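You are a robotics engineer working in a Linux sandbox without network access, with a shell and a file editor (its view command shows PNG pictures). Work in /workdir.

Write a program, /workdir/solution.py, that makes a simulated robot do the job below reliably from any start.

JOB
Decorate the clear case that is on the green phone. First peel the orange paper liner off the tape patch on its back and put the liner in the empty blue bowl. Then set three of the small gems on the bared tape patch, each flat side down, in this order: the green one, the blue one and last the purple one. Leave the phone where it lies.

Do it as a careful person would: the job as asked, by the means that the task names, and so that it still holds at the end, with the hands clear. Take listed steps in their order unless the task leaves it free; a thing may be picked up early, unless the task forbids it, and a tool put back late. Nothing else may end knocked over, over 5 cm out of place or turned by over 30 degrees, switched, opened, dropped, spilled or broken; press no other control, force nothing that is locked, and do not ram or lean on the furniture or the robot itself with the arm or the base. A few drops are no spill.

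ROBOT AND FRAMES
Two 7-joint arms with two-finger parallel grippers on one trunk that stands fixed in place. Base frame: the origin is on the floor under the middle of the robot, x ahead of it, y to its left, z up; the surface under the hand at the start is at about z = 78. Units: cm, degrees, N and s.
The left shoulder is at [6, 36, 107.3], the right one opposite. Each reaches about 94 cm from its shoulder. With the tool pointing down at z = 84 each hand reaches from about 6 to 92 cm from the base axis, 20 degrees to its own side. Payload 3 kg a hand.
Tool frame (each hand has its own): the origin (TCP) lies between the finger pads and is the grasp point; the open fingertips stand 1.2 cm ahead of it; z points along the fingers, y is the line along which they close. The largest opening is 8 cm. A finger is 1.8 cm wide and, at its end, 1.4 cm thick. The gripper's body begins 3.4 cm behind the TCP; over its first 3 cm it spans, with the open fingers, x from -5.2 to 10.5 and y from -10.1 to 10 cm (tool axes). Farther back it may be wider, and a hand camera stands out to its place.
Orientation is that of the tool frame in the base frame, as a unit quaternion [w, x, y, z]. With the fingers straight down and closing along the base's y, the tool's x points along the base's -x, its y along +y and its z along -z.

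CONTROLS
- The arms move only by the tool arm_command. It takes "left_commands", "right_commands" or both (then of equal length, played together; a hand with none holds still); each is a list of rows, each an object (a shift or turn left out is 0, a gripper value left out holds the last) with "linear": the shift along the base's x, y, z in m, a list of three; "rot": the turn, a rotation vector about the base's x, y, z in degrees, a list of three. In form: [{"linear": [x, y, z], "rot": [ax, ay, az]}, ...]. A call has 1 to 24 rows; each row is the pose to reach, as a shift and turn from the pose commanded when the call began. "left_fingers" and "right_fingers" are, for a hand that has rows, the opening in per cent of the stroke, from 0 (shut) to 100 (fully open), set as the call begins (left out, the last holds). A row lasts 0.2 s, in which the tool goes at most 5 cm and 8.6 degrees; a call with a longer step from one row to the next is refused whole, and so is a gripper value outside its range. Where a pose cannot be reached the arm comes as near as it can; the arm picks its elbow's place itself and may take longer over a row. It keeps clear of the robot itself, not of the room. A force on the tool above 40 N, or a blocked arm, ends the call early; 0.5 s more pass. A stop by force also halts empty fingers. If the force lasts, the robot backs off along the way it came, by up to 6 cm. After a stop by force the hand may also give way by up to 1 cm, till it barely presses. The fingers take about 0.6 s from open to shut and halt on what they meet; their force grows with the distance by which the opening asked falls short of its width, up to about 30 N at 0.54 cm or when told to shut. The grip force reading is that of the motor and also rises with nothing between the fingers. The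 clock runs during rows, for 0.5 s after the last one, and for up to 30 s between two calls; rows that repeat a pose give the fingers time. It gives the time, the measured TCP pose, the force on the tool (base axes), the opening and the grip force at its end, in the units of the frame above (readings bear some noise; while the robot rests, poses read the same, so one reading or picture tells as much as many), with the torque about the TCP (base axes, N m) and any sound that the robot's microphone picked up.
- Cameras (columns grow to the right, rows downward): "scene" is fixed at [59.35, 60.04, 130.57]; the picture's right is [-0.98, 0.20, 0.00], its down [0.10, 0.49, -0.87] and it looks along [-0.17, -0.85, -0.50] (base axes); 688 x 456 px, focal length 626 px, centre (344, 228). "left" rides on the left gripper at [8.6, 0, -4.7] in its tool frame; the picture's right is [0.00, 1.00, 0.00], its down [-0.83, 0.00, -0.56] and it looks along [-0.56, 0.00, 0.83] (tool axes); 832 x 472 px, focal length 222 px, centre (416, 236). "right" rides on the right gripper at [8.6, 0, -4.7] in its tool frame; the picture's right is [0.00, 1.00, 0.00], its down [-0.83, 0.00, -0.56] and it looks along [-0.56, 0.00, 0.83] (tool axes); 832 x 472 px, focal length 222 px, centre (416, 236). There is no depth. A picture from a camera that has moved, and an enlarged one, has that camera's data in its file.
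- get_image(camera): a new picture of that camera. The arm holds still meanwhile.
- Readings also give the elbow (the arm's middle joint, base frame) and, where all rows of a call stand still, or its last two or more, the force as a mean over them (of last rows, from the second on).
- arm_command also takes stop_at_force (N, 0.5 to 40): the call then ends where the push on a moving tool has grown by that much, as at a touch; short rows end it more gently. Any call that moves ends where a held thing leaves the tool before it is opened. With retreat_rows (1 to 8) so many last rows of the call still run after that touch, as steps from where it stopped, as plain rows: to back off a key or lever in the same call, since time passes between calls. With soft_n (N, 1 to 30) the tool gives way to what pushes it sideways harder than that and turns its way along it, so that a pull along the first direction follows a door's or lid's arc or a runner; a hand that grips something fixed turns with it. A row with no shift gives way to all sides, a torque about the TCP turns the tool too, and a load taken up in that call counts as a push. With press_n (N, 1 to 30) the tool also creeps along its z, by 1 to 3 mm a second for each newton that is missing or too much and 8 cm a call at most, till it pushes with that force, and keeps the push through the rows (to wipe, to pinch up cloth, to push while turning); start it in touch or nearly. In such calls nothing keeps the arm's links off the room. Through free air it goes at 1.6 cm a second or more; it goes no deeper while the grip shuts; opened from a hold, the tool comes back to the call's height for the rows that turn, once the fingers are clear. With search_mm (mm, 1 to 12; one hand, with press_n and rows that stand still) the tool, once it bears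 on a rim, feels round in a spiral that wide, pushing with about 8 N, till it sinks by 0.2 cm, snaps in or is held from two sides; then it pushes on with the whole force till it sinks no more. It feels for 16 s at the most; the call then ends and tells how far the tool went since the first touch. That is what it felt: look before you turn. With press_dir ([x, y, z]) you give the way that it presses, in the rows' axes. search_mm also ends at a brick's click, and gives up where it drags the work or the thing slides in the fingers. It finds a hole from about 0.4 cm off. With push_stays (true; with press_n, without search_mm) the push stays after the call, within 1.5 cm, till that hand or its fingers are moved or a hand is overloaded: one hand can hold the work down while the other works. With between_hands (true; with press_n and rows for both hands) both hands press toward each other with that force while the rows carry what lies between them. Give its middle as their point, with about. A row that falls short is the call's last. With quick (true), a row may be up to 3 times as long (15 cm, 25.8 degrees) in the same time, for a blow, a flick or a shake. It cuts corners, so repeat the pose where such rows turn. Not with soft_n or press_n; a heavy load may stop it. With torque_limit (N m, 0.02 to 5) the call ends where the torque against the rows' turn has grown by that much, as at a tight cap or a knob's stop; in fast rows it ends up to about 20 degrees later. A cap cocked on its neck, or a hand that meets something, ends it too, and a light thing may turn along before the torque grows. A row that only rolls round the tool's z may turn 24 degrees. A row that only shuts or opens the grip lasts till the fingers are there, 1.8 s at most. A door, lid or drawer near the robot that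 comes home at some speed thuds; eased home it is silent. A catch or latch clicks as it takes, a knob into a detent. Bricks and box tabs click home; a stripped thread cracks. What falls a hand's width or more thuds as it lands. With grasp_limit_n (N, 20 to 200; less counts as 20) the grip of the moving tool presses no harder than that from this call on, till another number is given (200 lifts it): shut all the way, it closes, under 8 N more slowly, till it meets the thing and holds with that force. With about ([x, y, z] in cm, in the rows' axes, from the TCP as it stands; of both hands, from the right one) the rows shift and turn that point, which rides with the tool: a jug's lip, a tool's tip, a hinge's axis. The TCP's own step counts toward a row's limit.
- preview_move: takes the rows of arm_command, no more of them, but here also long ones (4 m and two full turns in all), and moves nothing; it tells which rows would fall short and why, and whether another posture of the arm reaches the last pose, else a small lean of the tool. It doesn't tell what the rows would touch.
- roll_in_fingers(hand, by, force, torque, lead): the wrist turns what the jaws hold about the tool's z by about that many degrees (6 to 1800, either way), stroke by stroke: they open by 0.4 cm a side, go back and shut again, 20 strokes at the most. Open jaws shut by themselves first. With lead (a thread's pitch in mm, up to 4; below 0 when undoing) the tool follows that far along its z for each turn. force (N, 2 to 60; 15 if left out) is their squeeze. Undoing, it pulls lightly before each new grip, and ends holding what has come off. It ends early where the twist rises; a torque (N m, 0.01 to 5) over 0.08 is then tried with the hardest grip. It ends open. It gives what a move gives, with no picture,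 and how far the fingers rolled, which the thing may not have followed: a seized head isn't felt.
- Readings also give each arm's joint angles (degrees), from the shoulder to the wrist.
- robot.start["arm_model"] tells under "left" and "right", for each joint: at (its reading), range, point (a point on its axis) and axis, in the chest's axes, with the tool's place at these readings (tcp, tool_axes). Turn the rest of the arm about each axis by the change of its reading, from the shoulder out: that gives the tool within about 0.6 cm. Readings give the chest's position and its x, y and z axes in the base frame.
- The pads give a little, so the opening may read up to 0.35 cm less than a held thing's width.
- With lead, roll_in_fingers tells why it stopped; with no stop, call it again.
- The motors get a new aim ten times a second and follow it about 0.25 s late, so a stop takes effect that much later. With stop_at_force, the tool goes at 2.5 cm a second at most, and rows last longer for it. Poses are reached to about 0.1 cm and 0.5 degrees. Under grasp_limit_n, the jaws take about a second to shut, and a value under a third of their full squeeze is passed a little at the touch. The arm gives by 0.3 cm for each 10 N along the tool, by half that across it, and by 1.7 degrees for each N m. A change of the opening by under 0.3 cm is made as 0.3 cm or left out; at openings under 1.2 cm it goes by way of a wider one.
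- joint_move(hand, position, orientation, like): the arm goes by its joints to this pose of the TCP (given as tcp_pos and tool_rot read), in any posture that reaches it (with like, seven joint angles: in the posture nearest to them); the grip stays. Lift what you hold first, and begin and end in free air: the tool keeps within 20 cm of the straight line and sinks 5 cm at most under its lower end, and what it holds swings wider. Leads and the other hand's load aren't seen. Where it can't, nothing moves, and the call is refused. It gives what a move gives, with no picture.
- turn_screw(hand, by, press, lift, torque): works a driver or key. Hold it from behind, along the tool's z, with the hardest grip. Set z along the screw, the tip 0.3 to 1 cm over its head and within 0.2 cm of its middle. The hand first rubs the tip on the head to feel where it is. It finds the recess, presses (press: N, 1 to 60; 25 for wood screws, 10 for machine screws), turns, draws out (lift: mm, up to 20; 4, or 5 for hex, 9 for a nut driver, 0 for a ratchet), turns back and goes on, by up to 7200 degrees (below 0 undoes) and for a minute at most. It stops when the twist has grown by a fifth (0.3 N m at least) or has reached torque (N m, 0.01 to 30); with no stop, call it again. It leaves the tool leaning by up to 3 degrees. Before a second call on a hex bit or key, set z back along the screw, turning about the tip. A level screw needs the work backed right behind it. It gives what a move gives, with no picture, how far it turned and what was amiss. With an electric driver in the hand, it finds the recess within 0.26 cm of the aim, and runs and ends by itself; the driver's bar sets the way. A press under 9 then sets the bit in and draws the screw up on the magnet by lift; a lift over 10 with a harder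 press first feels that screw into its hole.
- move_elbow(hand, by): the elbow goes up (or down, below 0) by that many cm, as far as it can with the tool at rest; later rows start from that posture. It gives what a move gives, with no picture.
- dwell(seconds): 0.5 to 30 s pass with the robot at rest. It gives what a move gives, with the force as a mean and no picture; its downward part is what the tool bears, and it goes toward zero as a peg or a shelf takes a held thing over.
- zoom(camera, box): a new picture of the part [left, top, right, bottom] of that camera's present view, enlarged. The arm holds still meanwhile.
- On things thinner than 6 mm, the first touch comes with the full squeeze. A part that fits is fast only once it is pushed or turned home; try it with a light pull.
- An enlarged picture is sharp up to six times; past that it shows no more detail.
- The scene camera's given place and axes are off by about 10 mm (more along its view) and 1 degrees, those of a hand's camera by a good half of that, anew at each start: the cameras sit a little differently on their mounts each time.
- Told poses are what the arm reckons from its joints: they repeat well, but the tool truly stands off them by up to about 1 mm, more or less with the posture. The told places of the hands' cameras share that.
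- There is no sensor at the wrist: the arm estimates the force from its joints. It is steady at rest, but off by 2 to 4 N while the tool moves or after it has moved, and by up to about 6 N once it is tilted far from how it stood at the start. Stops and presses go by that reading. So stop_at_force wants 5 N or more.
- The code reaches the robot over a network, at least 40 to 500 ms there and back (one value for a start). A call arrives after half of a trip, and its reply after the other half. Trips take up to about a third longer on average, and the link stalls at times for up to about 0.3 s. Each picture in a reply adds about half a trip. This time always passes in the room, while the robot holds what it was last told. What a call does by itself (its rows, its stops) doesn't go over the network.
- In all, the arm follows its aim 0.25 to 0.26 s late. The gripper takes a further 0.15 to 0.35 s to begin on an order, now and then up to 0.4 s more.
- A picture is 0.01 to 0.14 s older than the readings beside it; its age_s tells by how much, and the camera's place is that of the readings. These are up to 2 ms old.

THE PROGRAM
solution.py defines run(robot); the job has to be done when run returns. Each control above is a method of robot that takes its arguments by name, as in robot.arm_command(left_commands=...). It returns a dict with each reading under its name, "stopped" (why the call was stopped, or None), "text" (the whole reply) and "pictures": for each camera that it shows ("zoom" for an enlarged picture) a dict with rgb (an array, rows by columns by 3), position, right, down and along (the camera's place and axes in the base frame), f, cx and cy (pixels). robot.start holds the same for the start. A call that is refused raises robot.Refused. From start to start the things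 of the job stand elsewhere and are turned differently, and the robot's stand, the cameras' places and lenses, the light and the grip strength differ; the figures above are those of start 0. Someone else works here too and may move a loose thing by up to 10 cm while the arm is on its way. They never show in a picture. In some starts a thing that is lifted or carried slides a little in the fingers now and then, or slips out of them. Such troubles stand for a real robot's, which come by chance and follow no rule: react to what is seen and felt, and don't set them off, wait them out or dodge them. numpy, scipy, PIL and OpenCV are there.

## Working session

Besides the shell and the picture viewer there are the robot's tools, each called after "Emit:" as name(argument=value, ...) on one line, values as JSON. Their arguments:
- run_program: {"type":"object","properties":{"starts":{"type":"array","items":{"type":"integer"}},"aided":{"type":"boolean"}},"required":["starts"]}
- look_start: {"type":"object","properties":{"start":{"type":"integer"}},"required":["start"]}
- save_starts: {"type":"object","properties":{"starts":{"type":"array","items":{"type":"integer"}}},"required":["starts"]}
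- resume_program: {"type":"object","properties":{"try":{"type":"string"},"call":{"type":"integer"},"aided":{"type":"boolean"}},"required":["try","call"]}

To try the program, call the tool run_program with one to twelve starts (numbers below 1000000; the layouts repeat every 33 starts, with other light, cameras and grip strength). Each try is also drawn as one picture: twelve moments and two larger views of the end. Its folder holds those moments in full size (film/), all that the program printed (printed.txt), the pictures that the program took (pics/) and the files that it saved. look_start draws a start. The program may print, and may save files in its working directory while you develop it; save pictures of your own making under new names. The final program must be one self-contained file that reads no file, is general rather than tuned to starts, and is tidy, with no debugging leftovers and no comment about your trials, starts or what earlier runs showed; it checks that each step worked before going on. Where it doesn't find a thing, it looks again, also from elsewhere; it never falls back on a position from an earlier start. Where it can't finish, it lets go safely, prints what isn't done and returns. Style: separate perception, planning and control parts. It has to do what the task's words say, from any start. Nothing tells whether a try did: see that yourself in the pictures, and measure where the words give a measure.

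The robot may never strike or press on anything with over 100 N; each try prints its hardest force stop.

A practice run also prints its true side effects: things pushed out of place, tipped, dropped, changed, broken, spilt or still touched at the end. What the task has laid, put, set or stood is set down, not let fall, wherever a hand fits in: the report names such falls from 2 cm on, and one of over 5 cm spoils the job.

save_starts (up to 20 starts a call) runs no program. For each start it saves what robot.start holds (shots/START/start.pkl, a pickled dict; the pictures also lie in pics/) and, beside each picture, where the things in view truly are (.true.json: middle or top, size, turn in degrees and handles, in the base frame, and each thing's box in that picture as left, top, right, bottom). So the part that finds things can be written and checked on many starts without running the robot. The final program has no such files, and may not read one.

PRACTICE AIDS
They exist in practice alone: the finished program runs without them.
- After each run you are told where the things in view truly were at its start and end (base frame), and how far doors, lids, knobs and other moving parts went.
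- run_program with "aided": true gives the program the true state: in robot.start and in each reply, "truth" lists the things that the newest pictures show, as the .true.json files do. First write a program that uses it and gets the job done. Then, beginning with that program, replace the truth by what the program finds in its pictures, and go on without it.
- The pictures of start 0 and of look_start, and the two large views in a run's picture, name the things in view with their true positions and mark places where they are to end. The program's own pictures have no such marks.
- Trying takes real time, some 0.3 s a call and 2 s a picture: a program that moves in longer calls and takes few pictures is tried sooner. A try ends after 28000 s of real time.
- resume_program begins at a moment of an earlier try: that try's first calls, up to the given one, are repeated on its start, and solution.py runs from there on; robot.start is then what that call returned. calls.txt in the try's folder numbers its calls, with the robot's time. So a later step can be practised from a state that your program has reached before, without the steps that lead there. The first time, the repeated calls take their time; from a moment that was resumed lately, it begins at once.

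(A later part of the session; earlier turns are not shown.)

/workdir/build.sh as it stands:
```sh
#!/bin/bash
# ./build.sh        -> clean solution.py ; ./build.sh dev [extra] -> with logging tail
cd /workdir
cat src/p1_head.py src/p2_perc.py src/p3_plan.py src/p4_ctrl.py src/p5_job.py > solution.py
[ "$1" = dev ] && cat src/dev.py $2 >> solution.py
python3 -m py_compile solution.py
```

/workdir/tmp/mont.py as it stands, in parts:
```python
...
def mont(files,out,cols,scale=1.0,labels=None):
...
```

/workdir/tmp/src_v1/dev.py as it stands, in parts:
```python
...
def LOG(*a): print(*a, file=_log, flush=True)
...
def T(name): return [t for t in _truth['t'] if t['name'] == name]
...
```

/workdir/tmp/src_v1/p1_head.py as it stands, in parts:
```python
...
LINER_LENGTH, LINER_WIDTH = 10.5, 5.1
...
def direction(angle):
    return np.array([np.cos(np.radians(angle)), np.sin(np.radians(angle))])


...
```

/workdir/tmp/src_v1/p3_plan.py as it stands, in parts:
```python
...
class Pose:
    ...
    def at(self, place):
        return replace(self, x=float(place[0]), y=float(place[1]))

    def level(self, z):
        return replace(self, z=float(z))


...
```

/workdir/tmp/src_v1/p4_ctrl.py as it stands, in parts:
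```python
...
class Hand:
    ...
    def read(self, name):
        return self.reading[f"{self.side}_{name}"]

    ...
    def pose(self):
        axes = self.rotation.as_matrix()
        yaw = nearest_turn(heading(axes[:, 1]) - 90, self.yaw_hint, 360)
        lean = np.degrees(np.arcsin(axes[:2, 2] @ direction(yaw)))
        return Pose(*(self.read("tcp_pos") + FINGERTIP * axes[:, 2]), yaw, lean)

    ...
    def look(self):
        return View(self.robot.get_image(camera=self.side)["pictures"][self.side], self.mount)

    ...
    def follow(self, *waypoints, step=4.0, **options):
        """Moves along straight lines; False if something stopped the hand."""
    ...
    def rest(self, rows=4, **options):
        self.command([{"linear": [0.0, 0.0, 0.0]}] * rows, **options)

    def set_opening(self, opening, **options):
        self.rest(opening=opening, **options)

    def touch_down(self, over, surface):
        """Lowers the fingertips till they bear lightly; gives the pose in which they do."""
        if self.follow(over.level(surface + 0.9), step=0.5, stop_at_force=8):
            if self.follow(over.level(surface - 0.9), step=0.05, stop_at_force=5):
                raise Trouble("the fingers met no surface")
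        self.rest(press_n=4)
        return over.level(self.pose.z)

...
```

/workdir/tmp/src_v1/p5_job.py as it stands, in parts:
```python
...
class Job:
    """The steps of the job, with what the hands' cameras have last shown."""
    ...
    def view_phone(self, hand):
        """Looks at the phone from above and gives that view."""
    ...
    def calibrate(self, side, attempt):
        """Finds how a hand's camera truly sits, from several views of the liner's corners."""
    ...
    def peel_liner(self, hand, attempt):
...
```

View /workdir/runs/026_start0/film.png

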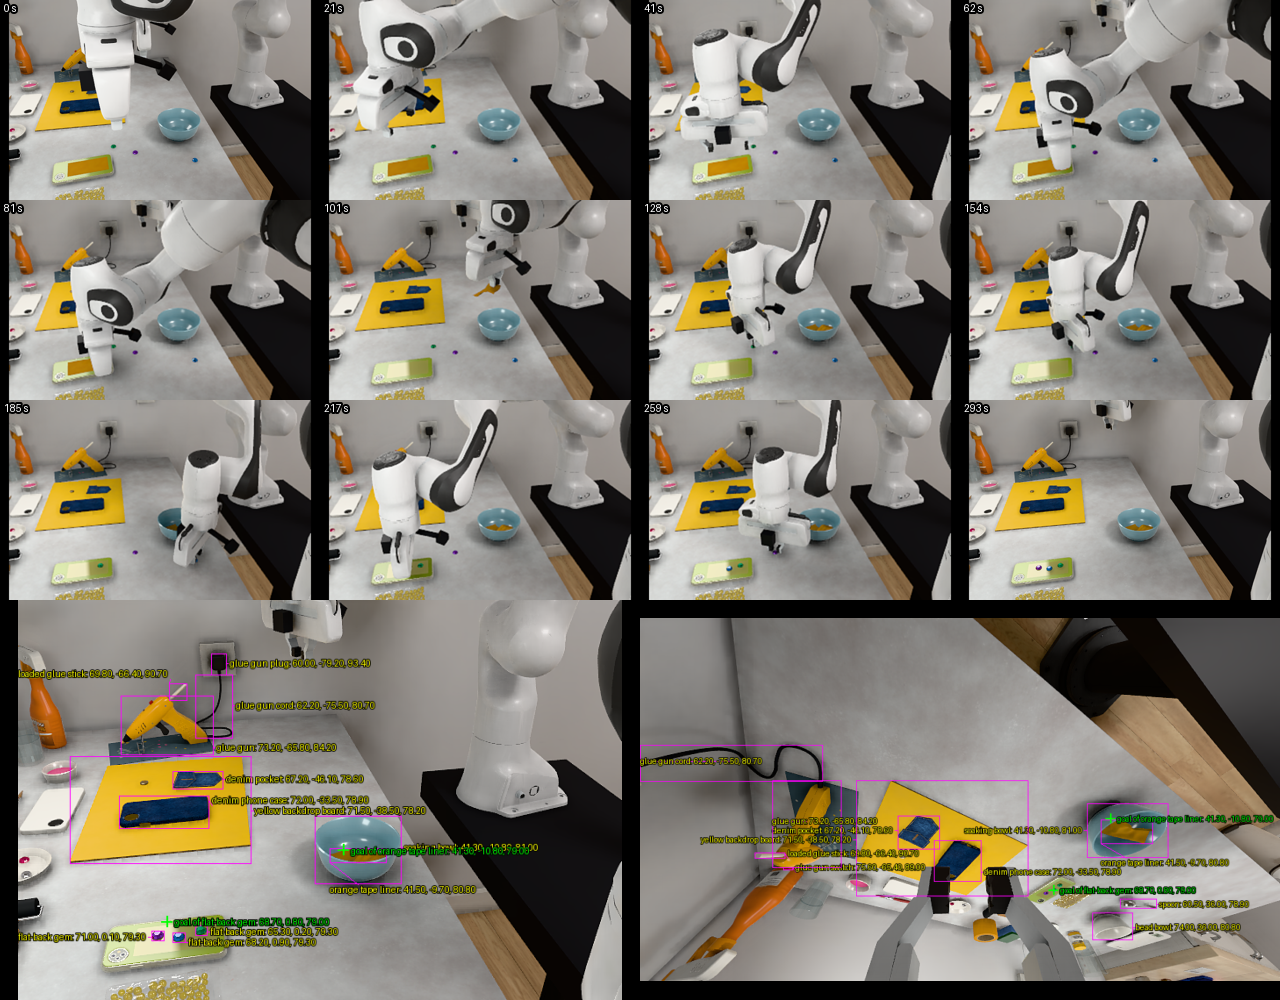

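```bash
cd /workdir && for s in 1 3; do echo "== $s"; awk '/> peel_liner/{f=1} /> lay_liner/{f=0} f' runs/026_start$s/log.txt | cut -c1-150; done; echo; grep -E "^(SET|TROUBLE|PHONE|MOUNT|GEM)" runs/026_start1/log.txt | cut -c1-200
```

```text
== 1
> peel_liner ['left', 0]
  63.2 l n4 op6.10  -> 62.98,9.64,92.00 y-25 l0.2 gap 6.1 gf 0.1 F [-0.1, 0.0, -0.9]  
  65.0 l n5   -> 59.85,9.68,85.45 y4 l-0.1 gap 6.1 gf 0.1 F [-0.4, 0.2, -0.8]  
  66.8 l n2   -> 59.90,9.60,81.08 y4 l-0.1 gap 6.1 gf 0.1 F [-0.1, 0.6, -2.5]  
> grip_liner ['left', Pose(x=59.83810964427848, y=9.607808383140236, z=85.5, yaw=3.9569714069366455, lean=0.0), 79.0]
  68.2 l n3  {'stop_at_force': 8} -> 59.78,9.64,79.92 y4 l-0.2 gap 6.1 gf 0.1 F [-0.9, 1.7, 0.1]  
  74.0 l n24  {'stop_at_force': 5} -> 59.86,9.62,79.02 y4 l0.2 gap 6.1 gf 0.1 F [-0.1, 0.6, -0.5] eft hand): the force on the tool changed by as much 
  75.5 l n4  {'press_n': 4} -> 59.86,9.62,79.01 y4 l0.3 gap 6.1 gf 0.1 F [-1.5, 1.3, 3.5]  
  77.1 l n4 op5.78 {'press_n': 4} -> 59.86,9.61,79.01 y4 l0.3 gap 5.81 gf 0.0 F [-0.7, 1.9, 4.2]  
  78.7 l n4 op5.46 {'press_n': 4} -> 59.87,9.61,79.01 y4 l0.3 gap 5.4 gf 0.1 F [-0.6, 1.7, 4.1]  
  80.3 l n4 op5.14 {'press_n': 4} -> 59.87,9.61,79.01 y4 l0.3 gap 5.18 gf 3.3 F [-1.2, 1.4, 4.5]  
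  81.6 l n4 op4.82 {'press_n': 4} -> 59.88,9.58,79.02 y4 l0.3 gap 4.74 gf 1.1 F [0.2, 0.5, 0.1] ft hand): the held thing left the tool; the commanded 
  83.6 l n4 op4.50 {'press_n': 4} -> 59.89,9.58,79.01 y4 l0.3 gap 4.48 gf 1.6 F [-1.7, 1.8, 3.8]  
  85.4 l n4 op4.18 {'press_n': 4} -> 59.89,9.57,79.01 y4 l0.3 gap 4.11 gf 0.6 F [-1.4, 1.8, 3.9]  
  87.4 l n4 op3.86 {'press_n': 4} -> 59.90,9.56,79.03 y4 l0.3 gap 3.81 gf 0.0 F [-1.9, 1.4, 4.0]  
  89.4 l n4 op3.54 {'press_n': 4} -> 59.89,9.55,79.03 y4 l0.3 gap 3.44 gf 1.0 F [-1.7, 0.9, 3.9]  
  90.8 l n3   -> 59.83,9.66,79.03 y4 l-0.1 gap 3.4 gf 0.9 F [0.8, 0.6, -0.9]  
  92.1 l n3   -> 60.62,9.63,79.03 y4 l-0.1 gap 3.4 gf 0.7 F [-0.6, 0.4, -1.3]  
  94.3 l n5 op0.00  -> 60.61,9.62,79.04 y4 l-0.1 gap 0.15 gf 40.1 F [-0.1, -0.6, -1.2]  
  99.9 l n24   -> 65.16,9.99,85.80 y4 l0.5 gap 0.15 gf 40.1 F [0.0, 1.0, -1.3]  
  104.7 l n20   -> 68.71,10.24,92.32 y4 l-0.1 gap 0.15 gf 40.2 F [0.3, 0.5, -0.9]  
== 3
> peel_liner ['left', 0]
  66.5 l n4 op6.10  -> 62.99,10.02,92.03 y-24 l0.1 gap 6.1 gf 0.0 F [0.2, 0.5, 0.3]  
  68.3 l n5   -> 59.72,9.62,85.55 y4 l-0.0 gap 6.1 gf 0.1 F [2.0, 0.3, 1.9]  
  70.1 l n2   -> 59.81,9.55,81.01 y4 l-0.0 gap 6.1 gf 0.1 F [-1.1, -0.2, 0.9]  
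> grip_liner ['left', Pose(x=59.713330645410885, y=9.550471759751792, z=85.5, yaw=4.360382556915283, lean=0.0), 79.0]
  71.6 l n3  {'stop_at_force': 8} -> 59.61,9.55,79.88 y4 l-0.0 gap 6.1 gf 0.0 F [0.4, -0.5, 1.4]  
  77.0 l n24  {'stop_at_force': 5} -> 59.74,9.59,79.02 y4 l0.0 gap 6.1 gf 0.2 F [-0.8, 0.4, 1.7] eft hand): the force on the tool changed by as much a
  78.6 l n4  {'press_n': 4} -> 59.70,9.60,79.01 y4 l0.0 gap 6.1 gf 0.0 F [-0.4, 0.7, 4.1]  
  80.3 l n4 op5.78 {'press_n': 4} -> 59.70,9.60,79.01 y4 l0.0 gap 5.8 gf 0.0 F [-0.8, 0.4, 4.2]  
  81.9 l n4 op5.46 {'press_n': 4} -> 59.70,9.60,79.01 y4 l0.0 gap 5.47 gf 0.0 F [-1.2, 0.7, 4.1]  
  83.4 l n4 op5.14 {'press_n': 4} -> 59.69,9.60,79.02 y4 l0.0 gap 5.03 gf 3.0 F [-1.2, -0.2, 1.7] ft hand): the held thing left the tool; the commande
  84.8 l n4 op4.82 {'press_n': 4} -> 59.70,9.60,79.02 y4 l0.0 gap 4.81 gf 3.8 F [-0.9, -0.1, 1.8] ft hand): the held thing left the tool; the commande
  87.0 l n4 op4.50 {'press_n': 4} -> 59.71,9.58,79.01 y4 l0.0 gap 4.56 gf 1.9 F [-1.3, -0.4, 4.4]  
  88.8 l n4 op4.18 {'press_n': 4} -> 59.71,9.56,79.02 y4 l0.0 gap 4.22 gf 1.6 F [-0.4, -0.9, 2.6]  
  91.4 l n4 op3.86 {'press_n': 4} -> 59.71,9.56,79.01 y4 l0.0 gap 3.89 gf 3.0 F [-0.8, -0.6, 3.8]  
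  93.5 l n4 op3.54 {'press_n': 4} -> 59.72,9.54,79.01 y4 l0.0 gap 3.59 gf 3.7 F [-0.5, -0.9, 4.0]  
  95.0 l n4   -> 59.73,9.62,79.18 y4 l0.0 gap 3.5 gf 1.5 F [-0.4, -1.1, 1.4] ft hand): the held thing left the tool; the commanded pose is now the  
  96.5 l n3   -> 60.45,9.60,79.14 y5 l0.0 gap 3.5 gf 1.0 F [-1.1, 0.7, 1.3]  
  103.1 l n5 op0.00  -> 60.55,9.50,79.32 y5 l0.2 gap 0.24 gf 5.9 F [-0.7, -0.9, 4.1]  
TROUBLE in grip_liner the fingers did not catch the liner
TROUBLE in peel_liner the fingers did not catch the liner
TROUBLE in remove_liner the fingers did not catch the liner
  105.3 l n7   -> 60.51,9.65,88.72 y5 l0.1 gap 0.19 gf 4.8 F [0.3, 0.1, 0.5]  
> remove_liner [1]
  106.8 l n3   -> 60.48,9.65,88.91 y5 l0.1 gap 0.19 gf 4.3 F [0.6, 0.8, 0.0]  
> view_bowl ['left', -49.61895970128549]
  109.5 l n9   -> 41.59,-5.89,94.92 y-50 l-0.0 gap 0.19 gf 4.3 F [-0.1, 0.8, 1.2]  
BOWL [40.5, -4.5, 81.0] seen [40.33 -4.46]
LINER [44.2, -8.4, 95.5] [[41.0, -4.9, 95.3], [40.2, -5.5, 94.7], [45.9, -13.4, 97.2], [49.2, -9.6, 97.7]]
> view_phone ['left']
  112.8 l n9   -> 63.54,10.23,92.01 y-24 l-0.1 gap 0.19 gf 4.7 F [0.5, 0.0, -0.3]  
PHONE [65.7, 10.6, 78.5] -88.0 seen [65.62 10.56] 1.5 15.2 7.6 off -1.31
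> search ['liner', <function find_loose_liner at 0x7ff2849ef1a0>]
  117.5 l n11 op8.00  -> 33.03,13.00,102.93 y0 l0.0 gap 7.99 gf 0.1 F [-0.3, -0.3, 0.3]  
> pick_up_liner ['left', 'patch']
  120.1 l n4 op6.10  -> 32.96,13.00,102.95 y-0 l-0.1 gap 6.09 gf 0.0 F [0.6, 0.6, 0.6]  
  123.2 l n11   -> 64.61,3.26,90.01 y-29 l0.1 gap 6.09 gf 0.2 F [1.2, -0.1, 0.5]  
  126.5 l n9   -> 63.54,6.17,82.10 y-75 l0.1 gap 6.09 gf 0.1 F [1.2, 1.1, 2.2]  
> grip_liner ['left', Pose(x=63.49402331566686, y=6.20941236870647, z=88.9, yaw=-74.74487972259521, lean=0.0), 78.0]
  128.7 l n7  {'stop_at_force': 8} -> 63.50,6.24,78.98 y-75 l0.1 gap 6.09 gf 0.0 F [-0.2, 0.2, 3.8]  
  130.4 l n24  {'stop_at_force': 5} -> 63.48,6.24,78.98 y-75 l-0.1 gap 6.09 gf 0.0 F [0.0, 0.7, 2.0] ft hand): the force on the tool changed by as muc
  132.0 l n4  {'press_n': 4} -> 63.51,6.28,78.99 y-75 l-0.1 gap 6.09 gf 0.1 F [0.0, 0.9, 6.0]  
  133.7 l n4 op5.78 {'press_n': 4} -> 63.47,6.24,79.00 y-75 l-0.2 gap 5.8 gf 0.9 F [0.7, 0.9, 2.2]  
  135.3 l n4 op5.46 {'press_n': 4} -> 63.49,6.25,78.98 y-75 l-0.1 gap 5.49 gf 0.2 F [1.0, 0.0, 4.5]  
  137.0 l n4 op5.14 {'press_n': 4} -> 63.48,6.27,79.00 y-75 l-0.1 gap 5.08 gf 0.1 F [1.0, 0.6, 4.4]  
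  138.7 l n4 op4.82 {'press_n': 4} -> 63.49,6.28,78.99 y-75 l-0.1 gap 4.79 gf 0.2 F [0.0, 0.5, 3.3]  
  140.3 l n4 op4.50 {'press_n': 4} -> 63.52,6.28,78.98 y-74 l-0.2 gap 4.49 gf 0.1 F [-0.2, -0.2, 4.8]  
  142.0 l n4 op4.18 {'press_n': 4} -> 63.46,6.26,79.00 y-74 l0.1 gap 4.17 gf 0.0 F [-0.4, 1.1, 4.4]  
  143.6 l n4 op3.86 {'press_n': 4} -> 63.46,6.24,79.00 y-74 l0.2 gap 3.88 gf 0.3 F [0.7, 0.9, 2.6]  
  145.2 l n4 op3.54 {'press_n': 4} -> 63.49,6.25,78.99 y-74 l0.2 gap 3.59 gf 0.2 F [1.1, 1.4, 4.4]  
  146.9 l n4   -> 63.48,6.23,79.19 y-75 l-0.3 gap 3.57 gf 0.0 F [-0.4, 0.5, 1.7]  
  148.3 l n3   -> 63.68,5.40,79.22 y-75 l0.0 gap 3.57 gf 0.0 F [0.4, 1.1, 1.0]  
  150.6 l n5 op0.00  -> 63.69,5.40,79.25 y-75 l0.0 gap 0.15 gf 37.9 F [0.3, 0.6, 1.6]  
  153.8 l n12   -> 63.68,5.45,90.86 y-75 l-0.2 gap 0.15 gf 37.8 F [-0.5, 0.3, 0.3]  

PHONE [64.9, 10.1, 78.5] -86.0 seen [64.35 10.16] 3.9 14.8 7.4 off 0.0
MOUNT 5 [ 0.19  0.33 -0.35  0.26  0.1   0.13] 0.12
PHONE [64.9, 10.1, 78.5] -86.0 seen [64.86 10.05] 3.8 15.2 7.6 off 0.0
PHONE [64.9, 10.1, 78.5] -86.0 seen [65.12 10.22] 4.2 14.8 7.5 off -1.27
MOUNT 5 [ 0.14 -0.39 -0.68  0.17  0.13  0.14] 0.15
PHONE [64.9, 10.1, 78.5] -86.0 seen [64.76  9.99] 4.5 15.2 7.6 off -1.27
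PHONE [64.9, 10.1, 78.5] -86.0 seen [64.85 10.09] 3.9 15.2 7.6 off -1.25
GEM green [73.83 -0.12] err fwd/side 0.04 -0.0 tilt 0
GEM green [ 7.379e+01 -5.000e-02] err fwd/side -0.03 0.04 tilt 0
PHONE [65.3, 11.5, 78.5] -94.0 seen [65.29 11.54] -4.6 15.2 7.6 off -1.25
SET True {'green': [60.8, 10.9]} [([60.7, 10.9, 79.3], 0)]
GEM blue [36.51 26.97] err fwd/side -0.07 0.07 tilt 0
GEM blue [36.53 26.97] err fwd/side -0.06 0.05 tilt 0
PHONE [65.3, 11.5, 78.5] -94.0 seen [65.17 11.4 ] -4.0 15.1 7.8 off -1.25
SET True {'green': [60.6, 10.9], 'blue': [63.5, 11.8]} [([60.7, 10.9, 79.3], 0), ([63.6, 11.8, 79.3], 0)]
GEM purple [30.2  18.05] err fwd/side -0.0 0.11 tilt 0
GEM purple [30.28 18.01] err fwd/side -0.0 0.02 tilt 0
PHONE [65.3, 11.5, 78.5] -94.0 seen [65.13 11.41] -3.9 15.1 7.8 off -1.25
SET False {'green': [60.7, 10.9], 'blue': [63.5, 11.8]} [([60.7, 10.9, 79.3], 0), ([63.6, 11.8, 79.3], 0), ([58.3, 12.0, 79.3], 0)]
TROUBLE in set_gem the purple gem is not on the tape
PHONE [65.3, 11.5, 78.5] -94.0 seen [65.3  11.53] -4.2 15.2 7.6 off -1.25
SET False {'green': [60.8, 10.9], 'blue': [63.6, 11.9]} [([60.7, 10.9, 79.3], 0), ([63.6, 11.8, 79.3], 0), ([58.3, 12.0, 79.3], 0)]
GEM purple [58.29 12.  ] err fwd/side -0.01 -0.0 tilt 0
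GEM purple [58.32 12.05] err fwd/side -0.0 0.05 tilt 0
PHONE [65.3, 11.5, 78.5] -94.0 seen [65.29 11.49] -4.1 15.2 7.6 off -1.25
SET True {'green': [60.8, 10.9], 'blue': [63.7, 11.8], 'purple': [66.6, 11.3]} [([60.7, 10.8, 79.3], 0), ([63.6, 11.8, 79.3], 0), ([66.5, 11.4, 79.3], 0)]
```

```bash
cd /workdir && cat > tmp/x_pinch.py <<'EOF'

VAR = '@VAR@'
def phone_truth(hand, tag=''):
    hand.look()
    t = T('phone') or T('clear phone case') or T('taped case back')
    l = T('orange tape liner')
    LOG('   PH', tag, [(x.get('centre') or x.get('top'), x['yaw']) for x in t], [x['own_corners'][:2] for x in l])
def rise(hand, pose):
    for _ in range(4):
        hand.follow(pose, step=0.1)
        if hand.pose.z > pose.z - 0.1: break
def grip_liner(self, hand, over, surface):
    opening = LINER_WIDTH + 1.0
    contact = hand.touch_down(over, surface)
    side = direction(over.yaw + 90)
    phone_truth(hand)
    if VAR.startswith('sym'):
        hand.rest(rows=6, press_n=float(VAR[3:]))
        for op in np.arange(opening - 0.32, LINER_WIDTH - 1.61, -0.32):
            hand.set_opening(op)
            if op < 5.3: phone_truth(hand)
        lifted = contact.level(contact.z + 0.3)
        grip = lifted.at(lifted.place + 0.8 * direction(lifted.yaw))
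        rise(hand, lifted)
        phone_truth(hand)
        hand.follow(grip.level(hand.pose.z), step=0.3)
        phone_truth(hand)
        hand.set_opening(0.0, rows=7, grasp_limit_n=20)
        phone_truth(hand, 'shut')
    return grip
Job.grip_liner = grip_liner
def run(robot):
    job = Job(robot)
    job.calibrate('left', 0)
    hand = job.hands['left']
    try:
        job.peel_liner(hand, 0)
    except Trouble as e: LOG('TROUBLE', e)
    phone_truth(hand, 'peeled')
    job.view_phone(hand)
    LOG('HOLD', hand.read('finger_gap'), hand.read('grasp_force'))
EOF
sed 's/@VAR@/sym10/' tmp/x_pinch.py > tmp/x.py && ./build.sh dev tmp/x.py
```

```text
(no output)
```

Emit:
run_program(starts=[0,1,3,4], aided=true)

```text
start 0: the program ran to its end; ended at 73 s after 51 calls; force stops 0; side effects: case/foil is still touched; picture: runs/027_start0/film.png
truly, at the start (base frame, cm): orange tape liner middle [68.6, -0.1, 79.0], its own corners [[63.1, 2.1, 79.0], [63.5, -3.0, 79.0], [74.0, -2.2, 79.0], [73.6, 2.9, 79.0]], 100% lying open; soaking bowl middle [41.3, -10.8, 81.0], turned 66.0 degrees; flat-back gem middle [61.7, -8.4, 78.2], turned 21.0 degrees; taped case back top [68.7, 0.0, 79.0], turned -86.0 degrees; flat-back gem middle [39.6, 1.8, 78.2], turned 6.0 degrees; flat-back gem middle [55.6, -4.5, 78.2], turned -76.0 degrees; water bead pouch middle [69.7, 11.4, 78.6]; clear phone case middle [69.9, 0.1, 78.5], turned -86.0 degrees; phone middle [69.9, 0.1, 78.5], turned -86.0 degrees; denim phone case middle [72.0, -33.5, 78.9], turned -89.0 degrees; spoon middle [60.5, 36.0, 78.9], turned -82.0 degrees; yellow backdrop board middle [71.5, -38.5, 78.2], turned -91.0 degrees; denim pocket middle [67.2, -46.1, 78.6], its own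 corners [[63.0, -42.6, 78.5], [62.3, -48.6, 78.5], [67.2, -49.8, 78.8], [68.1, -42.6, 78.7]], 77% lying open; bead bowl middle [74.0, 36.0, 80.8], turned -90.0 degrees; brass jeans button middle [77.0, -46.5, 78.6], turned -90.0 degrees; rubber hand roller middle [90.1, -2.1, 78.8], turned -86.0 degrees
truly, at the end (base frame, cm): orange tape liner middle [71.1, -1.3, 92.8], its own corners [[67.3, 0.3, 93.8], [66.8, 0.6, 91.9], [73.9, -5.7, 92.8], [76.4, -1.4, 93.7]], 63% lying open; soaking bowl middle [41.3, -10.8, 81.0], turned 66.0 degrees; flat-back gem middle [61.7, -8.4, 78.2], turned 21.0 degrees; taped case back top [68.5, 0.7, 79.0], turned -90.0 degrees; flat-back gem middle [39.6, 1.8, 78.2], turned 6.0 degrees; flat-back gem middle [55.6, -4.5, 78.2], turned -76.0 degrees; clear phone case middle [69.7, 0.7, 78.5], turned -90.0 degrees; phone middle [69.7, 0.7, 78.5], turned -90.0 degrees; water bead pouch middle [69.7, 11.4, 78.6]; rubber hand roller middle [90.1, -2.1, 78.8], turned -86.0 degrees; rubber roll middle [90.5, -8.5, 79.3], turned to 0.0 degrees (shut 0.0, open 360.0); flat-back gem middle [92.1, -18.1, 78.6], turned -39.0 degrees; denim pocket middle [67.2, -46.1, 78.6], its own corners [[63.0, -42.6, 78.5], [62.3, -48.6, 78.5], [67.2, -49.8, 78.8], [68.1, -42.6, 78.7]], 77% lying open; loaded glue stick middle [69.8, -66.4, 90.7], slid to 0.0 (shut 0.0, open 4.6); gem dish middle [93.5, -20.0, 78.7], turned -90.0 degrees; denim phone case middle [72.0, -33.5, 78.9], turned -89.0 degrees
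truly, parts that move: loaded glue stick slides from 0 (shut) to 46 (open) mm: 0 at the start, 0 to 0 on the way, 0 at the end; glue gun switch slides from 0 (shut) to 8 (open) mm: -0 at the start, -0 to -0 on the way, -0 at the end; rubber roll turns from 0 (shut) to 360 (open) degrees: 0 at the start, 0 to 0 on the way, 0 at the end; phone power key slides from 0 (shut) to 0 (open) mm: -0 at the start, -0 to -0 on the way, -0 at the end

start 1: the program ran to its end; ended at 78 s after 51 calls; force stops 0; side effects: case/foil is still touched; picture: runs/027_start1/film.png
truly, at the start (base frame, cm): orange tape liner middle [63.6, 9.9, 79.0], its own corners [[58.2, 12.1, 79.0], [58.5, 7.0, 79.0], [69.0, 7.8, 79.0], [68.6, 12.9, 79.0]], 100% lying open; soaking bowl middle [37.6, -10.4, 81.0], turned -60.0 degrees; flat-back gem middle [73.8, -0.1, 78.2], turned -170.0 degrees; taped case back top [63.7, 10.0, 79.0], turned -86.0 degrees; flat-back gem middle [36.6, 27.0, 78.2], turned -145.0 degrees; flat-back gem middle [30.3, 18.0, 78.2], turned -92.0 degrees; denim phone case middle [67.0, -23.5, 78.9], turned -89.0 degrees; yellow backdrop board middle [66.5, -28.5, 78.2], turned -91.0 degrees; denim pocket middle [62.2, -36.2, 78.6], its own corners [[58.0, -32.6, 78.5], [57.3, -38.6, 78.5], [62.2, -39.8, 78.8], [63.1, -32.6, 78.7]], 77% lying open; spoon middle [55.5, 46.0, 78.9], turned -82.0 degrees; brass jeans button middle [72.0, -36.5, 78.6], turned -90.0 degrees; water bead pouch middle [64.7, 21.4, 78.6]; white phone case middle [87.5, -28.5, 78.5], turned -3.0 degrees; flat-back gem middle [88.5, -12.3, 78.6], turned -90.0 degrees; flat-back gem middle [87.1, -8.2, 78.6], turned -39.0 degrees; bead bowl middle [69.0, 46.0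, 80.8], turned -90.0 degrees
truly, at the end (base frame, cm): orange tape liner middle [66.1, 8.5, 91.3], its own corners [[63.6, 11.0, 95.1], [62.8, 10.0, 91.9], [68.6, 4.5, 90.6], [70.6, 9.2, 90.9]], 64% lying open; soaking bowl middle [37.6, -10.4, 81.0], turned -60.0 degrees; flat-back gem middle [73.8, -0.1, 78.2], turned -170.0 degrees; taped case back top [63.9, 9.5, 79.0], turned -85.0 degrees; flat-back gem middle [36.6, 27.0, 78.2], turned -145.0 degrees; flat-back gem middle [30.3, 18.0, 78.2], turned -92.0 degrees; clear phone case middle [65.1, 9.6, 78.5], turned -85.0 degrees; phone middle [65.1, 9.6, 78.5], turned -85.0 degrees; water bead pouch middle [64.7, 21.4, 78.6]; glue gun plug middle [55.0, -69.2, 93.4], turned 180.0 degrees; loaded glue stick middle [64.8, -56.4, 90.7], slid to 0.0 (shut 0.0, open 4.6); rubber hand roller middle [85.1, 7.9, 78.8], turned -86.0 degrees; rubber roll middle [85.5, 1.5, 79.3], turned to 0.0 degrees (shut 0.0, open 360.0); glue gun middle [68.2, -55.8, 84.2], turned 10.0 degrees; glue gun cord middle [57.2, -65.5, 80.7]; denim pocket middle [62.2, -36.2, 78.6], its own corners [[58.0, -32.6, 78.5], [57.3, -38.6, 78.5], [62.2, -39.8, 78.8], [63.1, -32.6, 78.7]], 77% lying open
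truly, parts that move: loaded glue stick slides from 0 (shut) to 46 (open) mm: 0 at the start, 0 to 0 on the way, 0 at the end; glue gun switch slides from 0 (shut) to 8 (open) mm: -0 at the start, -0 to -0 on the way, -0 at the end; glue gun trigger slides from 0 (shut) to 11 (open) mm: -0 at the start, -0 to -0 on the way, -0 at the end; rubber roll turns from 0 (shut) to 360 (open) degrees: 0 at the start, 0 to 0 on the way, 0 at the end; phone power key slides from 0 (shut) to 0 (open) mm: -0 at the start, -0 to -0 on the way, -0 at the end

start 3: the program ran to its end; ended at 83 s after 51 calls; force stops 0; side effects: case/foil is still touched; picture: runs/027_start3/film.png
truly, at the start (base frame, cm): orange tape liner middle [63.6, 9.9, 79.0], its own corners [[58.1, 12.1, 79.0], [58.5, 7.0, 79.0], [69.0, 7.8, 79.0], [68.6, 12.9, 79.0]], 100% lying open; soaking bowl middle [40.5, -4.5, 81.0], turned -34.0 degrees; flat-back gem middle [63.5, 0.2, 78.2], turned -146.0 degrees; taped case back top [63.7, 10.0, 79.0], turned -86.0 degrees; flat-back gem middle [26.8, 23.1, 78.2], turned 15.0 degrees; flat-back gem middle [52.3, 12.9, 78.2], turned -2.0 degrees; spoon middle [55.5, 46.0, 78.9], turned -82.0 degrees; denim phone case middle [67.0, -23.5, 78.9], turned -89.0 degrees; water bead pouch middle [64.7, 21.4, 78.6]; yellow backdrop board middle [66.5, -28.5, 78.2], turned -91.0 degrees; denim pocket middle [62.2, -36.1, 78.6], its own corners [[58.0, -32.6, 78.5], [57.3, -38.6, 78.5], [62.2, -39.8, 78.8], [63.1, -32.6, 78.7]], 77% lying open; bead bowl middle [69.0, 46.0, 80.8], turned -90.0 degrees; clear phone case middle [64.9, 10.1, 78.5], turned -86.0 degrees; phone middle [64.9, 10.1, 78.5], turned -86.0 degrees; brass jeans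 button middle [72.0, -36.5, 78.6], turned -90.0 degrees; flat-back gem middle [87.1, -8.1, 78.6], turned -39.0 degrees
truly, at the end (base frame, cm): orange tape liner middle [65.0, 8.4, 89.7], its own corners [[61.7, 10.8, 91.8], [60.2, 7.7, 90.5], [67.7, 5.9, 85.6], [70.0, 9.8, 88.0]], 61% lying open; soaking bowl middle [40.5, -4.5, 81.0], turned -34.0 degrees; flat-back gem middle [63.5, 0.2, 78.2], turned -146.0 degrees; taped case back top [64.0, 9.1, 79.0], turned -82.0 degrees; flat-back gem middle [26.8, 23.1, 78.2], turned 15.0 degrees; flat-back gem middle [52.3, 12.9, 78.2], turned -2.0 degrees; clear phone case middle [65.2, 9.3, 78.5], turned -82.0 degrees; phone middle [65.2, 9.3, 78.5], turned -82.0 degrees; water bead pouch middle [64.7, 21.4, 78.6]; glue gun plug middle [55.0, -69.2, 93.4], turned 180.0 degrees; loaded glue stick middle [64.8, -56.4, 90.7], slid to 0.0 (shut 0.0, open 4.6); rubber hand roller middle [85.1, 7.9, 78.8], turned -86.0 degrees; rubber roll middle [85.5, 1.5, 79.3], turned to 0.0 degrees (shut 0.0, open 360.0); glue gun switch middle [70.6, -55.4, 89.0], slid to -0.0 (shut 0.0, open 0.8); glue gun middle [68.2, -55.8, 84.2], turned 10.0 degrees; glue gun cord middle [57.2, -65.5, 80.7]
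truly, parts that move: loaded glue stick slides from 0 (shut) to 46 (open) mm: 0 at the start, 0 to 0 on the way, 0 at the end; glue gun switch slides from 0 (shut) to 8 (open) mm: -0 at the start, -0 to -0 on the way, -0 at the end; glue gun trigger slides from 0 (shut) to 11 (open) mm: -0 at the start, -0 to -0 on the way, -0 at the end; rubber roll turns from 0 (shut) to 360 (open) degrees: 0 at the start, 0 to 0 on the way, 0 at the end; phone power key slides from 0 (shut) to 0 (open) mm: -0 at the start, -0 to -0 on the way, -0 at the end

start 4: the program ran to its end; ended at 68 s after 51 calls; force stops 0; side effects: case/foil is still touched; picture: runs/027_start4/film.png
truly, at the start (base frame, cm): orange tape liner middle [63.6, -0.1, 79.0], its own corners [[58.1, 2.1, 79.0], [58.5, -3.0, 79.0], [69.0, -2.2, 79.0], [68.6, 2.9, 79.0]], 100% lying open; soaking bowl middle [32.6, -28.6, 81.0], turned 129.0 degrees; flat-back gem middle [69.8, -16.1, 78.2], turned -142.0 degrees; taped case back top [63.7, 0.0, 79.0], turned -86.0 degrees; flat-back gem middle [51.7, 18.1, 78.2], turned -60.0 degrees; flat-back gem middle [51.1, 1.6, 78.2], turned 74.0 degrees; water bead pouch middle [64.7, 11.4, 78.6]; denim phone case middle [67.0, -33.5, 78.9], turned -89.0 degrees; clear phone case middle [64.9, 0.1, 78.5], turned -86.0 degrees; phone middle [64.9, 0.1, 78.5], turned -86.0 degrees; spoon middle [55.5, 36.0, 78.9], turned -82.0 degrees; yellow backdrop board middle [66.5, -38.5, 78.2], turned -91.0 degrees; denim pocket middle [62.2, -46.1, 78.6], its own corners [[58.0, -42.6, 78.5], [57.3, -48.6, 78.5], [62.2, -49.8, 78.8], [63.1, -42.6, 78.7]], 77% lying open; bead bowl middle [69.0, 36.0, 80.8], turned -90.0 degrees; brass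 jeans button middle [72.0, -46.5, 78.6], turned -90.0 degrees; rubber hand roller middle [85.1, -2.1, 78.8], turned -86.0 degrees
truly, at the end (base frame, cm): orange tape liner middle [65.9, -1.6, 91.2], its own corners [[62.8, 2.1, 92.0], [62.1, 0.4, 92.1], [70.0, -5.4, 91.3], [70.5, -1.5, 88.8]], 56% lying open; soaking bowl middle [32.6, -28.6, 81.0], turned 129.0 degrees; flat-back gem middle [69.8, -16.1, 78.2], turned -142.0 degrees; taped case back top [63.9, -0.6, 79.0], turned -84.0 degrees; flat-back gem middle [51.7, 18.1, 78.2], turned -60.0 degrees; flat-back gem middle [51.1, 1.6, 78.2], turned 74.0 degrees; clear phone case middle [65.1, -0.4, 78.5], turned -84.0 degrees; phone middle [65.1, -0.4, 78.5], turned -84.0 degrees; water bead pouch middle [64.7, 11.4, 78.6]; rubber hand roller middle [85.1, -2.1, 78.8], turned -86.0 degrees; rubber roll middle [85.5, -8.5, 79.3], turned to 0.0 degrees (shut 0.0, open 360.0); loaded glue stick middle [64.8, -66.4, 90.7], slid to 0.0 (shut 0.0, open 4.6); denim pocket middle [62.2, -46.1, 78.6], its own corners [[58.0, -42.6, 78.5], [57.3, -48.6, 78.5], [62.2, -49.8, 78.8], [63.1, -42.6, 78.7]], 77% lying open; flat-back gem middle [87.1, -18.1, 78.6], turned -39.0 degrees; glue gun plug middle [55.0, -79.2, 93.4], turned 180.0 degrees; glue gun switch middle [70.6, -65.4, 89.0], slid to -0.0 (shut 0.0, open 0.8)
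truly, parts that move: loaded glue stick slides from 0 (shut) to 46 (open) mm: 0 at the start, 0 to 0 on the way, 0 at the end; glue gun switch slides from 0 (shut) to 8 (open) mm: -0 at the start, -0 to -0 on the way, -0 at the end; rubber roll turns from 0 (shut) to 360 (open) degrees: 0 at the start, 0 to 0 on the way, 0 at the end; phone power key slides from 0 (shut) to 0 (open) mm: -0 at the start, -0 to -0 on the way, -0 at the end; power key cover slides from 0 (shut) to 1 (open) mm: -0 at the start, -0 to -0 on the way, -0 at the end
```

```bash
cd /workdir && cat > tmp/pl.sh <<'EOF'
#!/bin/bash
for d in runs/$1_start*; do echo "== $d"; awk '/press_n/{f=1} /> view_phone/{f=0} f' $d/log.txt | sed -E 's/ +[0-9.]+ [lr] n[0-9]+ / /; s/\{[^}]*\}//; s/ y-?[0-9]+ l-?[0-9.]+//; s/: the commanded.*//' | cut -c1-150; grep -E "HOLD|TROUBLE" $d/log.txt; done
EOF
chmod +x tmp/pl.sh; tmp/pl.sh 027
```

```text
== runs/027_start0
   -> 64.76,-0.43,79.03 gap 6.08 gf 0.0 F [-0.3, -0.5, 3.7]  
   PH  [([69.9, 0.1, 78.5], -86.0)] [[[63.1, 2.1, 79.0], [63.5, -3.0, 79.0]]]
   -> 64.76,-0.43,79.02 gap 6.08 gf 0.1 F [-2.9, 1.2, 9.5]  
 op5.78  -> 64.77,-0.43,79.02 gap 5.81 gf 0.9 F [-2.5, 0.9, 9.8]  
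 op5.46  -> 64.78,-0.44,79.02 gap 5.47 gf 1.4 F [-2.2, 0.4, 9.9]  
 op5.14  -> 64.76,-0.47,79.02 gap 5.13 gf 0.1 F [0.7, -1.1, 2.7] ft hand): the held thing left the tool; the commanded pose is now the  
   PH  [([69.9, 0.2, 78.5], -86.0)] [[[63.2, 1.9, 79.1], [63.6, -2.9, 79.0]]]
 op4.82  -> 64.77,-0.47,79.02 gap 4.83 gf 0.2 F [0.9, -1.0, 1.8]  
   PH  [([69.9, 0.2, 78.5], -86.0)] [[[63.3, 1.8, 79.1], [63.6, -2.9, 79.0]]]
 op4.50  -> 64.77,-0.49,79.02 gap 4.33 gf 2.1 F [1.0, -2.0, 1.7]  
   PH  [([69.9, 0.3, 78.5], -86.0)] [[[63.3, 1.6, 79.1], [63.6, -2.7, 79.0]]]
 op4.18  -> 64.77,-0.50,79.02 gap 4.07 gf 0.8 F [0.9, -2.1, 1.8]  
   PH  [([69.9, 0.3, 78.5], -87.0)] [[[63.5, 1.0, 79.0], [63.5, -2.6, 79.0]]]
 op3.86  -> 64.76,-0.51,79.02 gap 3.69 gf 0.7 F [0.7, -1.9, 1.8]  
   PH  [([69.9, 0.4, 78.5], -87.0)] [[[63.7, 0.9, 79.1], [63.6, -2.4, 79.6]]]
 op3.54  -> 64.76,-0.52,79.03 gap 3.42 gf 0.9 F [1.0, -1.9, 1.9]  
   PH  [([69.9, 0.5, 78.5], -88.0)] [[[64.0, 0.3, 79.0], [63.6, -2.3, 79.7]]]
   -> 64.81,-0.33,79.30 gap 3.42 gf 0.0 F [1.0, -0.9, 2.4]  
   PH  [([70.0, 0.5, 78.5], -88.0)] [[[63.9, 0.7, 79.5], [63.7, -2.1, 80.2]]]
   -> 65.60,-0.24,79.35 gap 3.42 gf 0.6 F [-0.8, -1.5, 2.2]  
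   PH  [([70.0, 0.5, 78.5], -88.0)] [[[64.1, 0.8, 80.1], [64.0, -2.1, 80.1]]]
 op0.00  -> 65.65,-0.31,79.28 gap 0.15 gf 18.8 F [-0.4, -0.2, 3.6]  
   PH shut [([69.9, 0.7, 78.5], -89.0)] [[[64.8, -0.3, 81.1], [64.3, -0.4, 79.2]]]
   -> 70.32,0.14,86.04 gap 0.15 gf 17.9 F [1.1, -0.2, 0.1]  
   -> 73.57,0.40,92.32 gap 0.15 gf 17.9 F [-0.1, -0.2, 0.8]  
   PH peeled [([69.7, 0.7, 78.5], -90.0)] [[[72.7, 0.3, 94.2], [72.2, 0.2, 92.3]]]
HOLD 0.15 18.2
== runs/027_start1
   -> 59.91,9.61,79.02 gap 6.1 gf 0.1 F [-1.7, 1.5, 3.9]  
   PH  [([64.9, 10.1, 78.5], -86.0)] [[[58.2, 12.1, 79.0], [58.5, 7.0, 79.0]]]
   -> 59.92,9.61,79.01 gap 6.1 gf 0.0 F [-4.0, 2.8, 10.1]  
 op5.78  -> 59.94,9.60,79.01 gap 5.81 gf 0.3 F [-4.2, 3.4, 10.2]  
 op5.46  -> 59.96,9.59,79.01 gap 5.51 gf 0.1 F [-3.7, 3.4, 10.4]  
 op5.14  -> 59.97,9.59,79.01 gap 5.22 gf 4.6 F [-3.9, 3.2, 10.6]  
   PH  [([64.9, 10.0, 78.5], -85.0)] [[[58.2, 12.0, 79.0], [58.6, 6.9, 79.0]]]
 op4.82  -> 59.99,9.64,79.06 gap 4.7 gf 2.5 F [0.3, 0.1, 0.5] ft hand): the held thing left the tool; the commanded pose is now the  
   PH  [([65.0, 9.8, 78.5], -86.0)] [[[58.2, 11.8, 79.0], [58.6, 7.1, 79.1]]]
 op4.50  -> 59.99,9.64,79.06 gap 4.44 gf 2.2 F [0.3, 0.3, -0.6] ft hand): the held thing left the tool; the commanded pose is now the  
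   PH  [([65.0, 9.7, 78.5], -86.0)] [[[58.2, 11.7, 79.0], [58.7, 7.2, 79.1]]]
 op4.18  -> 59.99,9.66,79.07 gap 4.11 gf 1.6 F [0.3, 0.4, -0.2]  
   PH  [([65.0, 9.6, 78.5], -85.0)] [[[58.3, 11.5, 79.0], [58.8, 7.3, 79.1]]]
 op3.86  -> 60.00,9.67,79.07 gap 3.85 gf 2.5 F [0.4, 0.0, -0.6]  
   PH  [([65.0, 9.5, 78.5], -85.0)] [[[58.3, 11.5, 79.0], [58.6, 7.7, 79.1]]]
 op3.54  -> 60.00,9.68,79.07 gap 3.48 gf 1.2 F [-0.5, 0.1, -0.7]  
   PH  [([65.0, 9.5, 78.5], -85.0)] [[[58.5, 11.3, 79.9], [58.8, 8.0, 79.1]]]
   -> 59.83,9.57,79.27 gap 3.44 gf 0.7 F [0.4, -0.4, -1.6]  
   PH  [([65.0, 9.4, 78.5], -84.0)] [[[58.6, 11.2, 80.5], [58.8, 7.9, 79.3]]]
   -> 60.70,9.70,79.27 gap 3.44 gf 0.1 F [-0.6, 0.0, -1.3]  
   PH  [([65.0, 9.4, 78.5], -84.0)] [[[60.2, 11.4, 81.8], [59.3, 9.0, 79.1]]]
 op0.00  -> 60.67,9.67,79.29 gap 0.15 gf 20.4 F [-0.5, 0.0, -1.5]  
   PH shut [([65.1, 9.6, 78.5], -85.0)] [[[60.5, 11.0, 82.3], [60.3, 9.7, 79.3]]]
   -> 65.49,10.00,86.03 gap 0.15 gf 20.5 F [-1.2, 0.0, -1.1]  
   -> 68.69,10.28,92.33 gap 0.15 gf 19.9 F [0.5, 0.6, -2.2]  
   PH peeled [([65.1, 9.6, 78.5], -85.0)] [[[68.5, 11.5, 95.5], [68.3, 10.2, 92.3]]]
HOLD 0.15 20.0
== runs/027_start3
   -> 59.75,9.56,78.97 gap 6.09 gf 0.0 F [0.3, 1.3, 4.2]  
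   PH  [([64.9, 10.1, 78.5], -86.0)] [[[58.1, 12.1, 79.0], [58.5, 7.0, 79.0]]]
   -> 59.75,9.56,78.96 gap 6.09 gf 0.0 F [-2.1, 2.6, 10.2]  
 op5.78  -> 59.77,9.57,78.96 gap 5.8 gf 0.5 F [-2.2, 2.9, 9.4]  
 op5.46  -> 59.78,9.57,78.96 gap 5.49 gf 0.1 F [-1.8, 3.8, 9.7]  
 op5.14  -> 59.77,9.56,78.96 gap 5.17 gf 2.7 F [0.5, 1.2, 9.4]  
   PH  [([64.9, 10.1, 78.5], -86.0)] [[[58.2, 12.0, 79.1], [58.6, 7.0, 79.0]]]
 op4.82  -> 59.78,9.56,78.97 gap 4.83 gf 2.7 F [-1.1, -0.2, 2.6] ft hand): the held thing left the tool; the commanded pose is now the  
   PH  [([64.9, 10.2, 78.5], -86.0)] [[[58.2, 11.9, 79.1], [58.6, 7.2, 79.0]]]
 op4.50  -> 59.78,9.55,78.98 gap 4.49 gf 2.5 F [-0.6, -0.7, 0.7]  
   PH  [([64.9, 10.3, 78.5], -87.0)] [[[58.3, 11.7, 79.1], [58.5, 7.3, 79.0]]]
 op4.18  -> 59.78,9.54,78.98 gap 4.22 gf 1.6 F [-0.9, -0.5, 0.7]  
   PH  [([64.9, 10.4, 78.5], -87.0)] [[[58.3, 11.5, 79.1], [58.5, 7.5, 79.0]]]
 op3.86  -> 59.79,9.54,78.98 gap 3.89 gf 3.3 F [-0.7, -0.1, 0.9]  
   PH  [([64.9, 10.5, 78.5], -87.0)] [[[58.4, 11.4, 79.2], [58.5, 7.6, 79.0]]]
 op3.54  -> 59.80,9.54,78.99 gap 3.57 gf 2.8 F [-0.6, -0.4, 1.0]  
   PH  [([64.9, 10.5, 78.5], -87.0)] [[[58.4, 11.3, 79.2], [58.5, 7.7, 79.1]]]
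   -> 59.82,9.52,79.21 gap 3.5 gf 0.7 F [-0.1, 0.4, 0.2] ft hand): the held thing left the tool; the commanded pose is now the  
   PH  [([64.9, 10.4, 78.5], -87.0)] [[[58.4, 11.2, 79.5], [58.5, 7.8, 79.3]]]
   -> 60.53,9.65,79.20 gap 3.5 gf 0.5 F [-1.0, 0.8, 1.2]  
   PH  [([65.1, 10.3, 78.5], -87.0)] [[[58.6, 11.3, 79.1], [58.8, 7.4, 79.0]]]
 op0.00  -> 60.56,9.59,79.24 gap 0.15 gf 19.3 F [0.4, 0.3, 1.3]  
   PH shut [([65.4, 9.3, 78.5], -81.0)] [[[58.8, 9.7, 79.1], [59.3, 5.9, 79.0]]]
   -> 65.34,10.01,85.97 gap 0.15 gf 19.2 F [0.1, 0.7, 0.5]  
   -> 68.49,10.21,92.29 gap 0.15 gf 19.4 F [-0.3, 0.9, 0.0]  
   PH peeled [([65.2, 9.3, 78.5], -82.0)] [[[66.8, 10.4, 92.1], [67.0, 6.9, 90.8]]]
HOLD 0.15 19.1
== runs/027_start4
   -> 59.71,-0.41,79.01 gap 6.11 gf 0.1 F [-1.7, -0.8, 3.3]  
   PH  [([64.9, 0.1, 78.5], -86.0)] [[[58.2, 2.1, 79.0], [58.5, -3.0, 79.0]]]
   -> 59.74,-0.43,79.00 gap 6.11 gf 0.1 F [-3.8, 1.4, 9.2]  
 op5.78  -> 59.79,-0.46,78.98 gap 5.81 gf 1.0 F [-3.0, 1.4, 11.3]  
 op5.46  -> 59.78,-0.48,78.98 gap 5.41 gf 0.1 F [-1.2, 1.9, 10.7]  
 op5.14  -> 59.77,-0.47,78.98 gap 5.21 gf 3.8 F [-2.2, 0.4, 10.7]  
   PH  [([65.0, 0.0, 78.5], -86.0)] [[[58.2, 2.0, 79.0], [58.6, -3.1, 79.0]]]
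 op4.82  -> 59.76,-0.46,78.99 gap 4.69 gf 2.0 F [0.1, -0.8, 1.7] ft hand): the held thing left the tool; the commanded pose is now the  
   PH  [([65.0, -0.2, 78.5], -85.0)] [[[58.2, 1.8, 79.0], [58.6, -2.8, 79.1]]]
 op4.50  -> 59.77,-0.46,79.00 gap 4.46 gf 2.1 F [-0.2, -0.8, 1.0]  
   PH  [([65.0, -0.3, 78.5], -85.0)] [[[58.2, 1.6, 79.0], [58.6, -2.8, 79.1]]]
 op4.18  -> 59.77,-0.45,79.00 gap 4.09 gf 1.6 F [0.0, -0.8, 1.0]  
   PH  [([65.0, -0.4, 78.5], -85.0)] [[[58.2, 1.5, 79.0], [58.6, -2.5, 79.1]]]
 op3.86  -> 59.77,-0.44,79.00 gap 3.86 gf 1.9 F [0.3, -0.7, 1.2] ft hand): the held thing left the tool; the commanded pose is now the  
   PH  [([65.0, -0.4, 78.5], -84.0)] [[[58.2, 1.4, 79.0], [58.7, -2.3, 79.2]]]
 op3.54  -> 59.77,-0.42,79.01 gap 3.43 gf 2.1 F [0.2, -0.7, 1.0]  
   PH  [([65.0, -0.5, 78.5], -84.0)] [[[58.3, 1.2, 79.0], [58.8, -2.1, 79.3]]]
   -> 59.69,-0.49,79.29 gap 3.37 gf 0.3 F [-0.7, -1.6, -0.1]  
   PH  [([65.0, -0.5, 78.5], -84.0)] [[[58.3, 1.1, 79.4], [58.8, -2.1, 79.6]]]
   -> 60.38,-0.35,79.26 gap 3.37 gf 0.2 F [-1.2, -1.0, 1.2]  
   PH  [([65.2, -0.3, 78.5], -84.0)] [[[58.5, 1.4, 79.2], [59.1, -2.2, 79.6]]]
 op0.00  -> 60.45,-0.42,79.37 gap 0.17 gf 20.5 F [1.0, 0.0, 0.3]  
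   PH shut [([65.2, -0.4, 78.5], -85.0)] [[[58.6, 1.3, 79.1], [59.3, -0.5, 79.5]]]
   -> 65.21,-0.01,85.92 gap 0.17 gf 20.6 F [-0.5, -2.1, 1.2]  
   -> 68.44,0.13,92.33 gap 0.17 gf 20.9 F [0.6, -1.5, 0.1]  
   PH peeled [([65.1, -0.4, 78.5], -84.0)] [[[66.8, 1.9, 92.4], [67.3, 0.1, 92.4]]]
HOLD 0.17 20.9
```

```bash
cd /workdir && ls runs/027_start3/pics | grep png | tr '\n' ' '; cat tmp/mont.py
```

```text
000_left.png 000_right.png 000_scene.png 002_left.png 006_left.png 009_left.png 011_left.png 014_left.png 016_left.png 019_left.png 021_left.png 025_left.png 032_left.png 038_left.png 041_left.png 043_left.png 045_left.png 048_left.png 051_left.png 053_left.png 055_left.png 058_left.png 062_left.png 065_left.png import sys,numpy as np
from PIL import Image, ImageDraw
def mont(files,out,cols,scale=1.0,labels=None):
    ims=[Image.open(f).convert('RGB') if isinstance(f,str) else Image.fromarray(f) for f in files]
    w=max(i.width for i in ims);h=max(i.height for i in ims)
    w=int(w*scale);h=int(h*scale)
    rows=(len(ims)+cols-1)//cols
    M=Image.new('RGB',(w*cols,h*rows))
    for k,i in enumerate(ims):
        i=i.resize((int(i.width*scale),int(i.height*scale)),Image.LANCZOS)
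        d=ImageDraw.Draw(i); d.text((3,3),str(labels[k]) if labels else (files[k] if isinstance(files[k],str) else str(k)),fill=(255,0,0))
        M.paste(i,((k%cols)*w,(k//cols)*h))
    M.save(out)
if __name__=='__main__':
    mont(sys.argv[4:],sys.argv[1],int(sys.argv[2]),float(sys.argv[3]))
```

```bash
cd /workdir && cat > tmp/crop.py <<'EOF'
import sys,glob,numpy as np
sys.path.insert(0,'tmp')
from mont import mont
from PIL import Image
# crop.py out cols scale l,t,r,b files
box=tuple(int(v) for v in sys.argv[4].split(','))
fs=sys.argv[5:]
mont([np.array(Image.open(f).convert('RGB').crop(box)) for f in fs],sys.argv[1],int(sys.argv[2]),float(sys.argv[3]),[f.replace('runs/','').replace('/pics/',' ') for f in fs])
EOF
F=""; for s in 0 1 3 4; do F="$F $(ls runs/027_start$s/pics/0[0-9][0-9]_left.png | tail -7 | head -5 | sed -n '1p;2p;4p;5p')"; done; python3 tmp/crop.py tmp/m.png 4 1.3 296,190,536,370 $F
```

```text
(no output)
```

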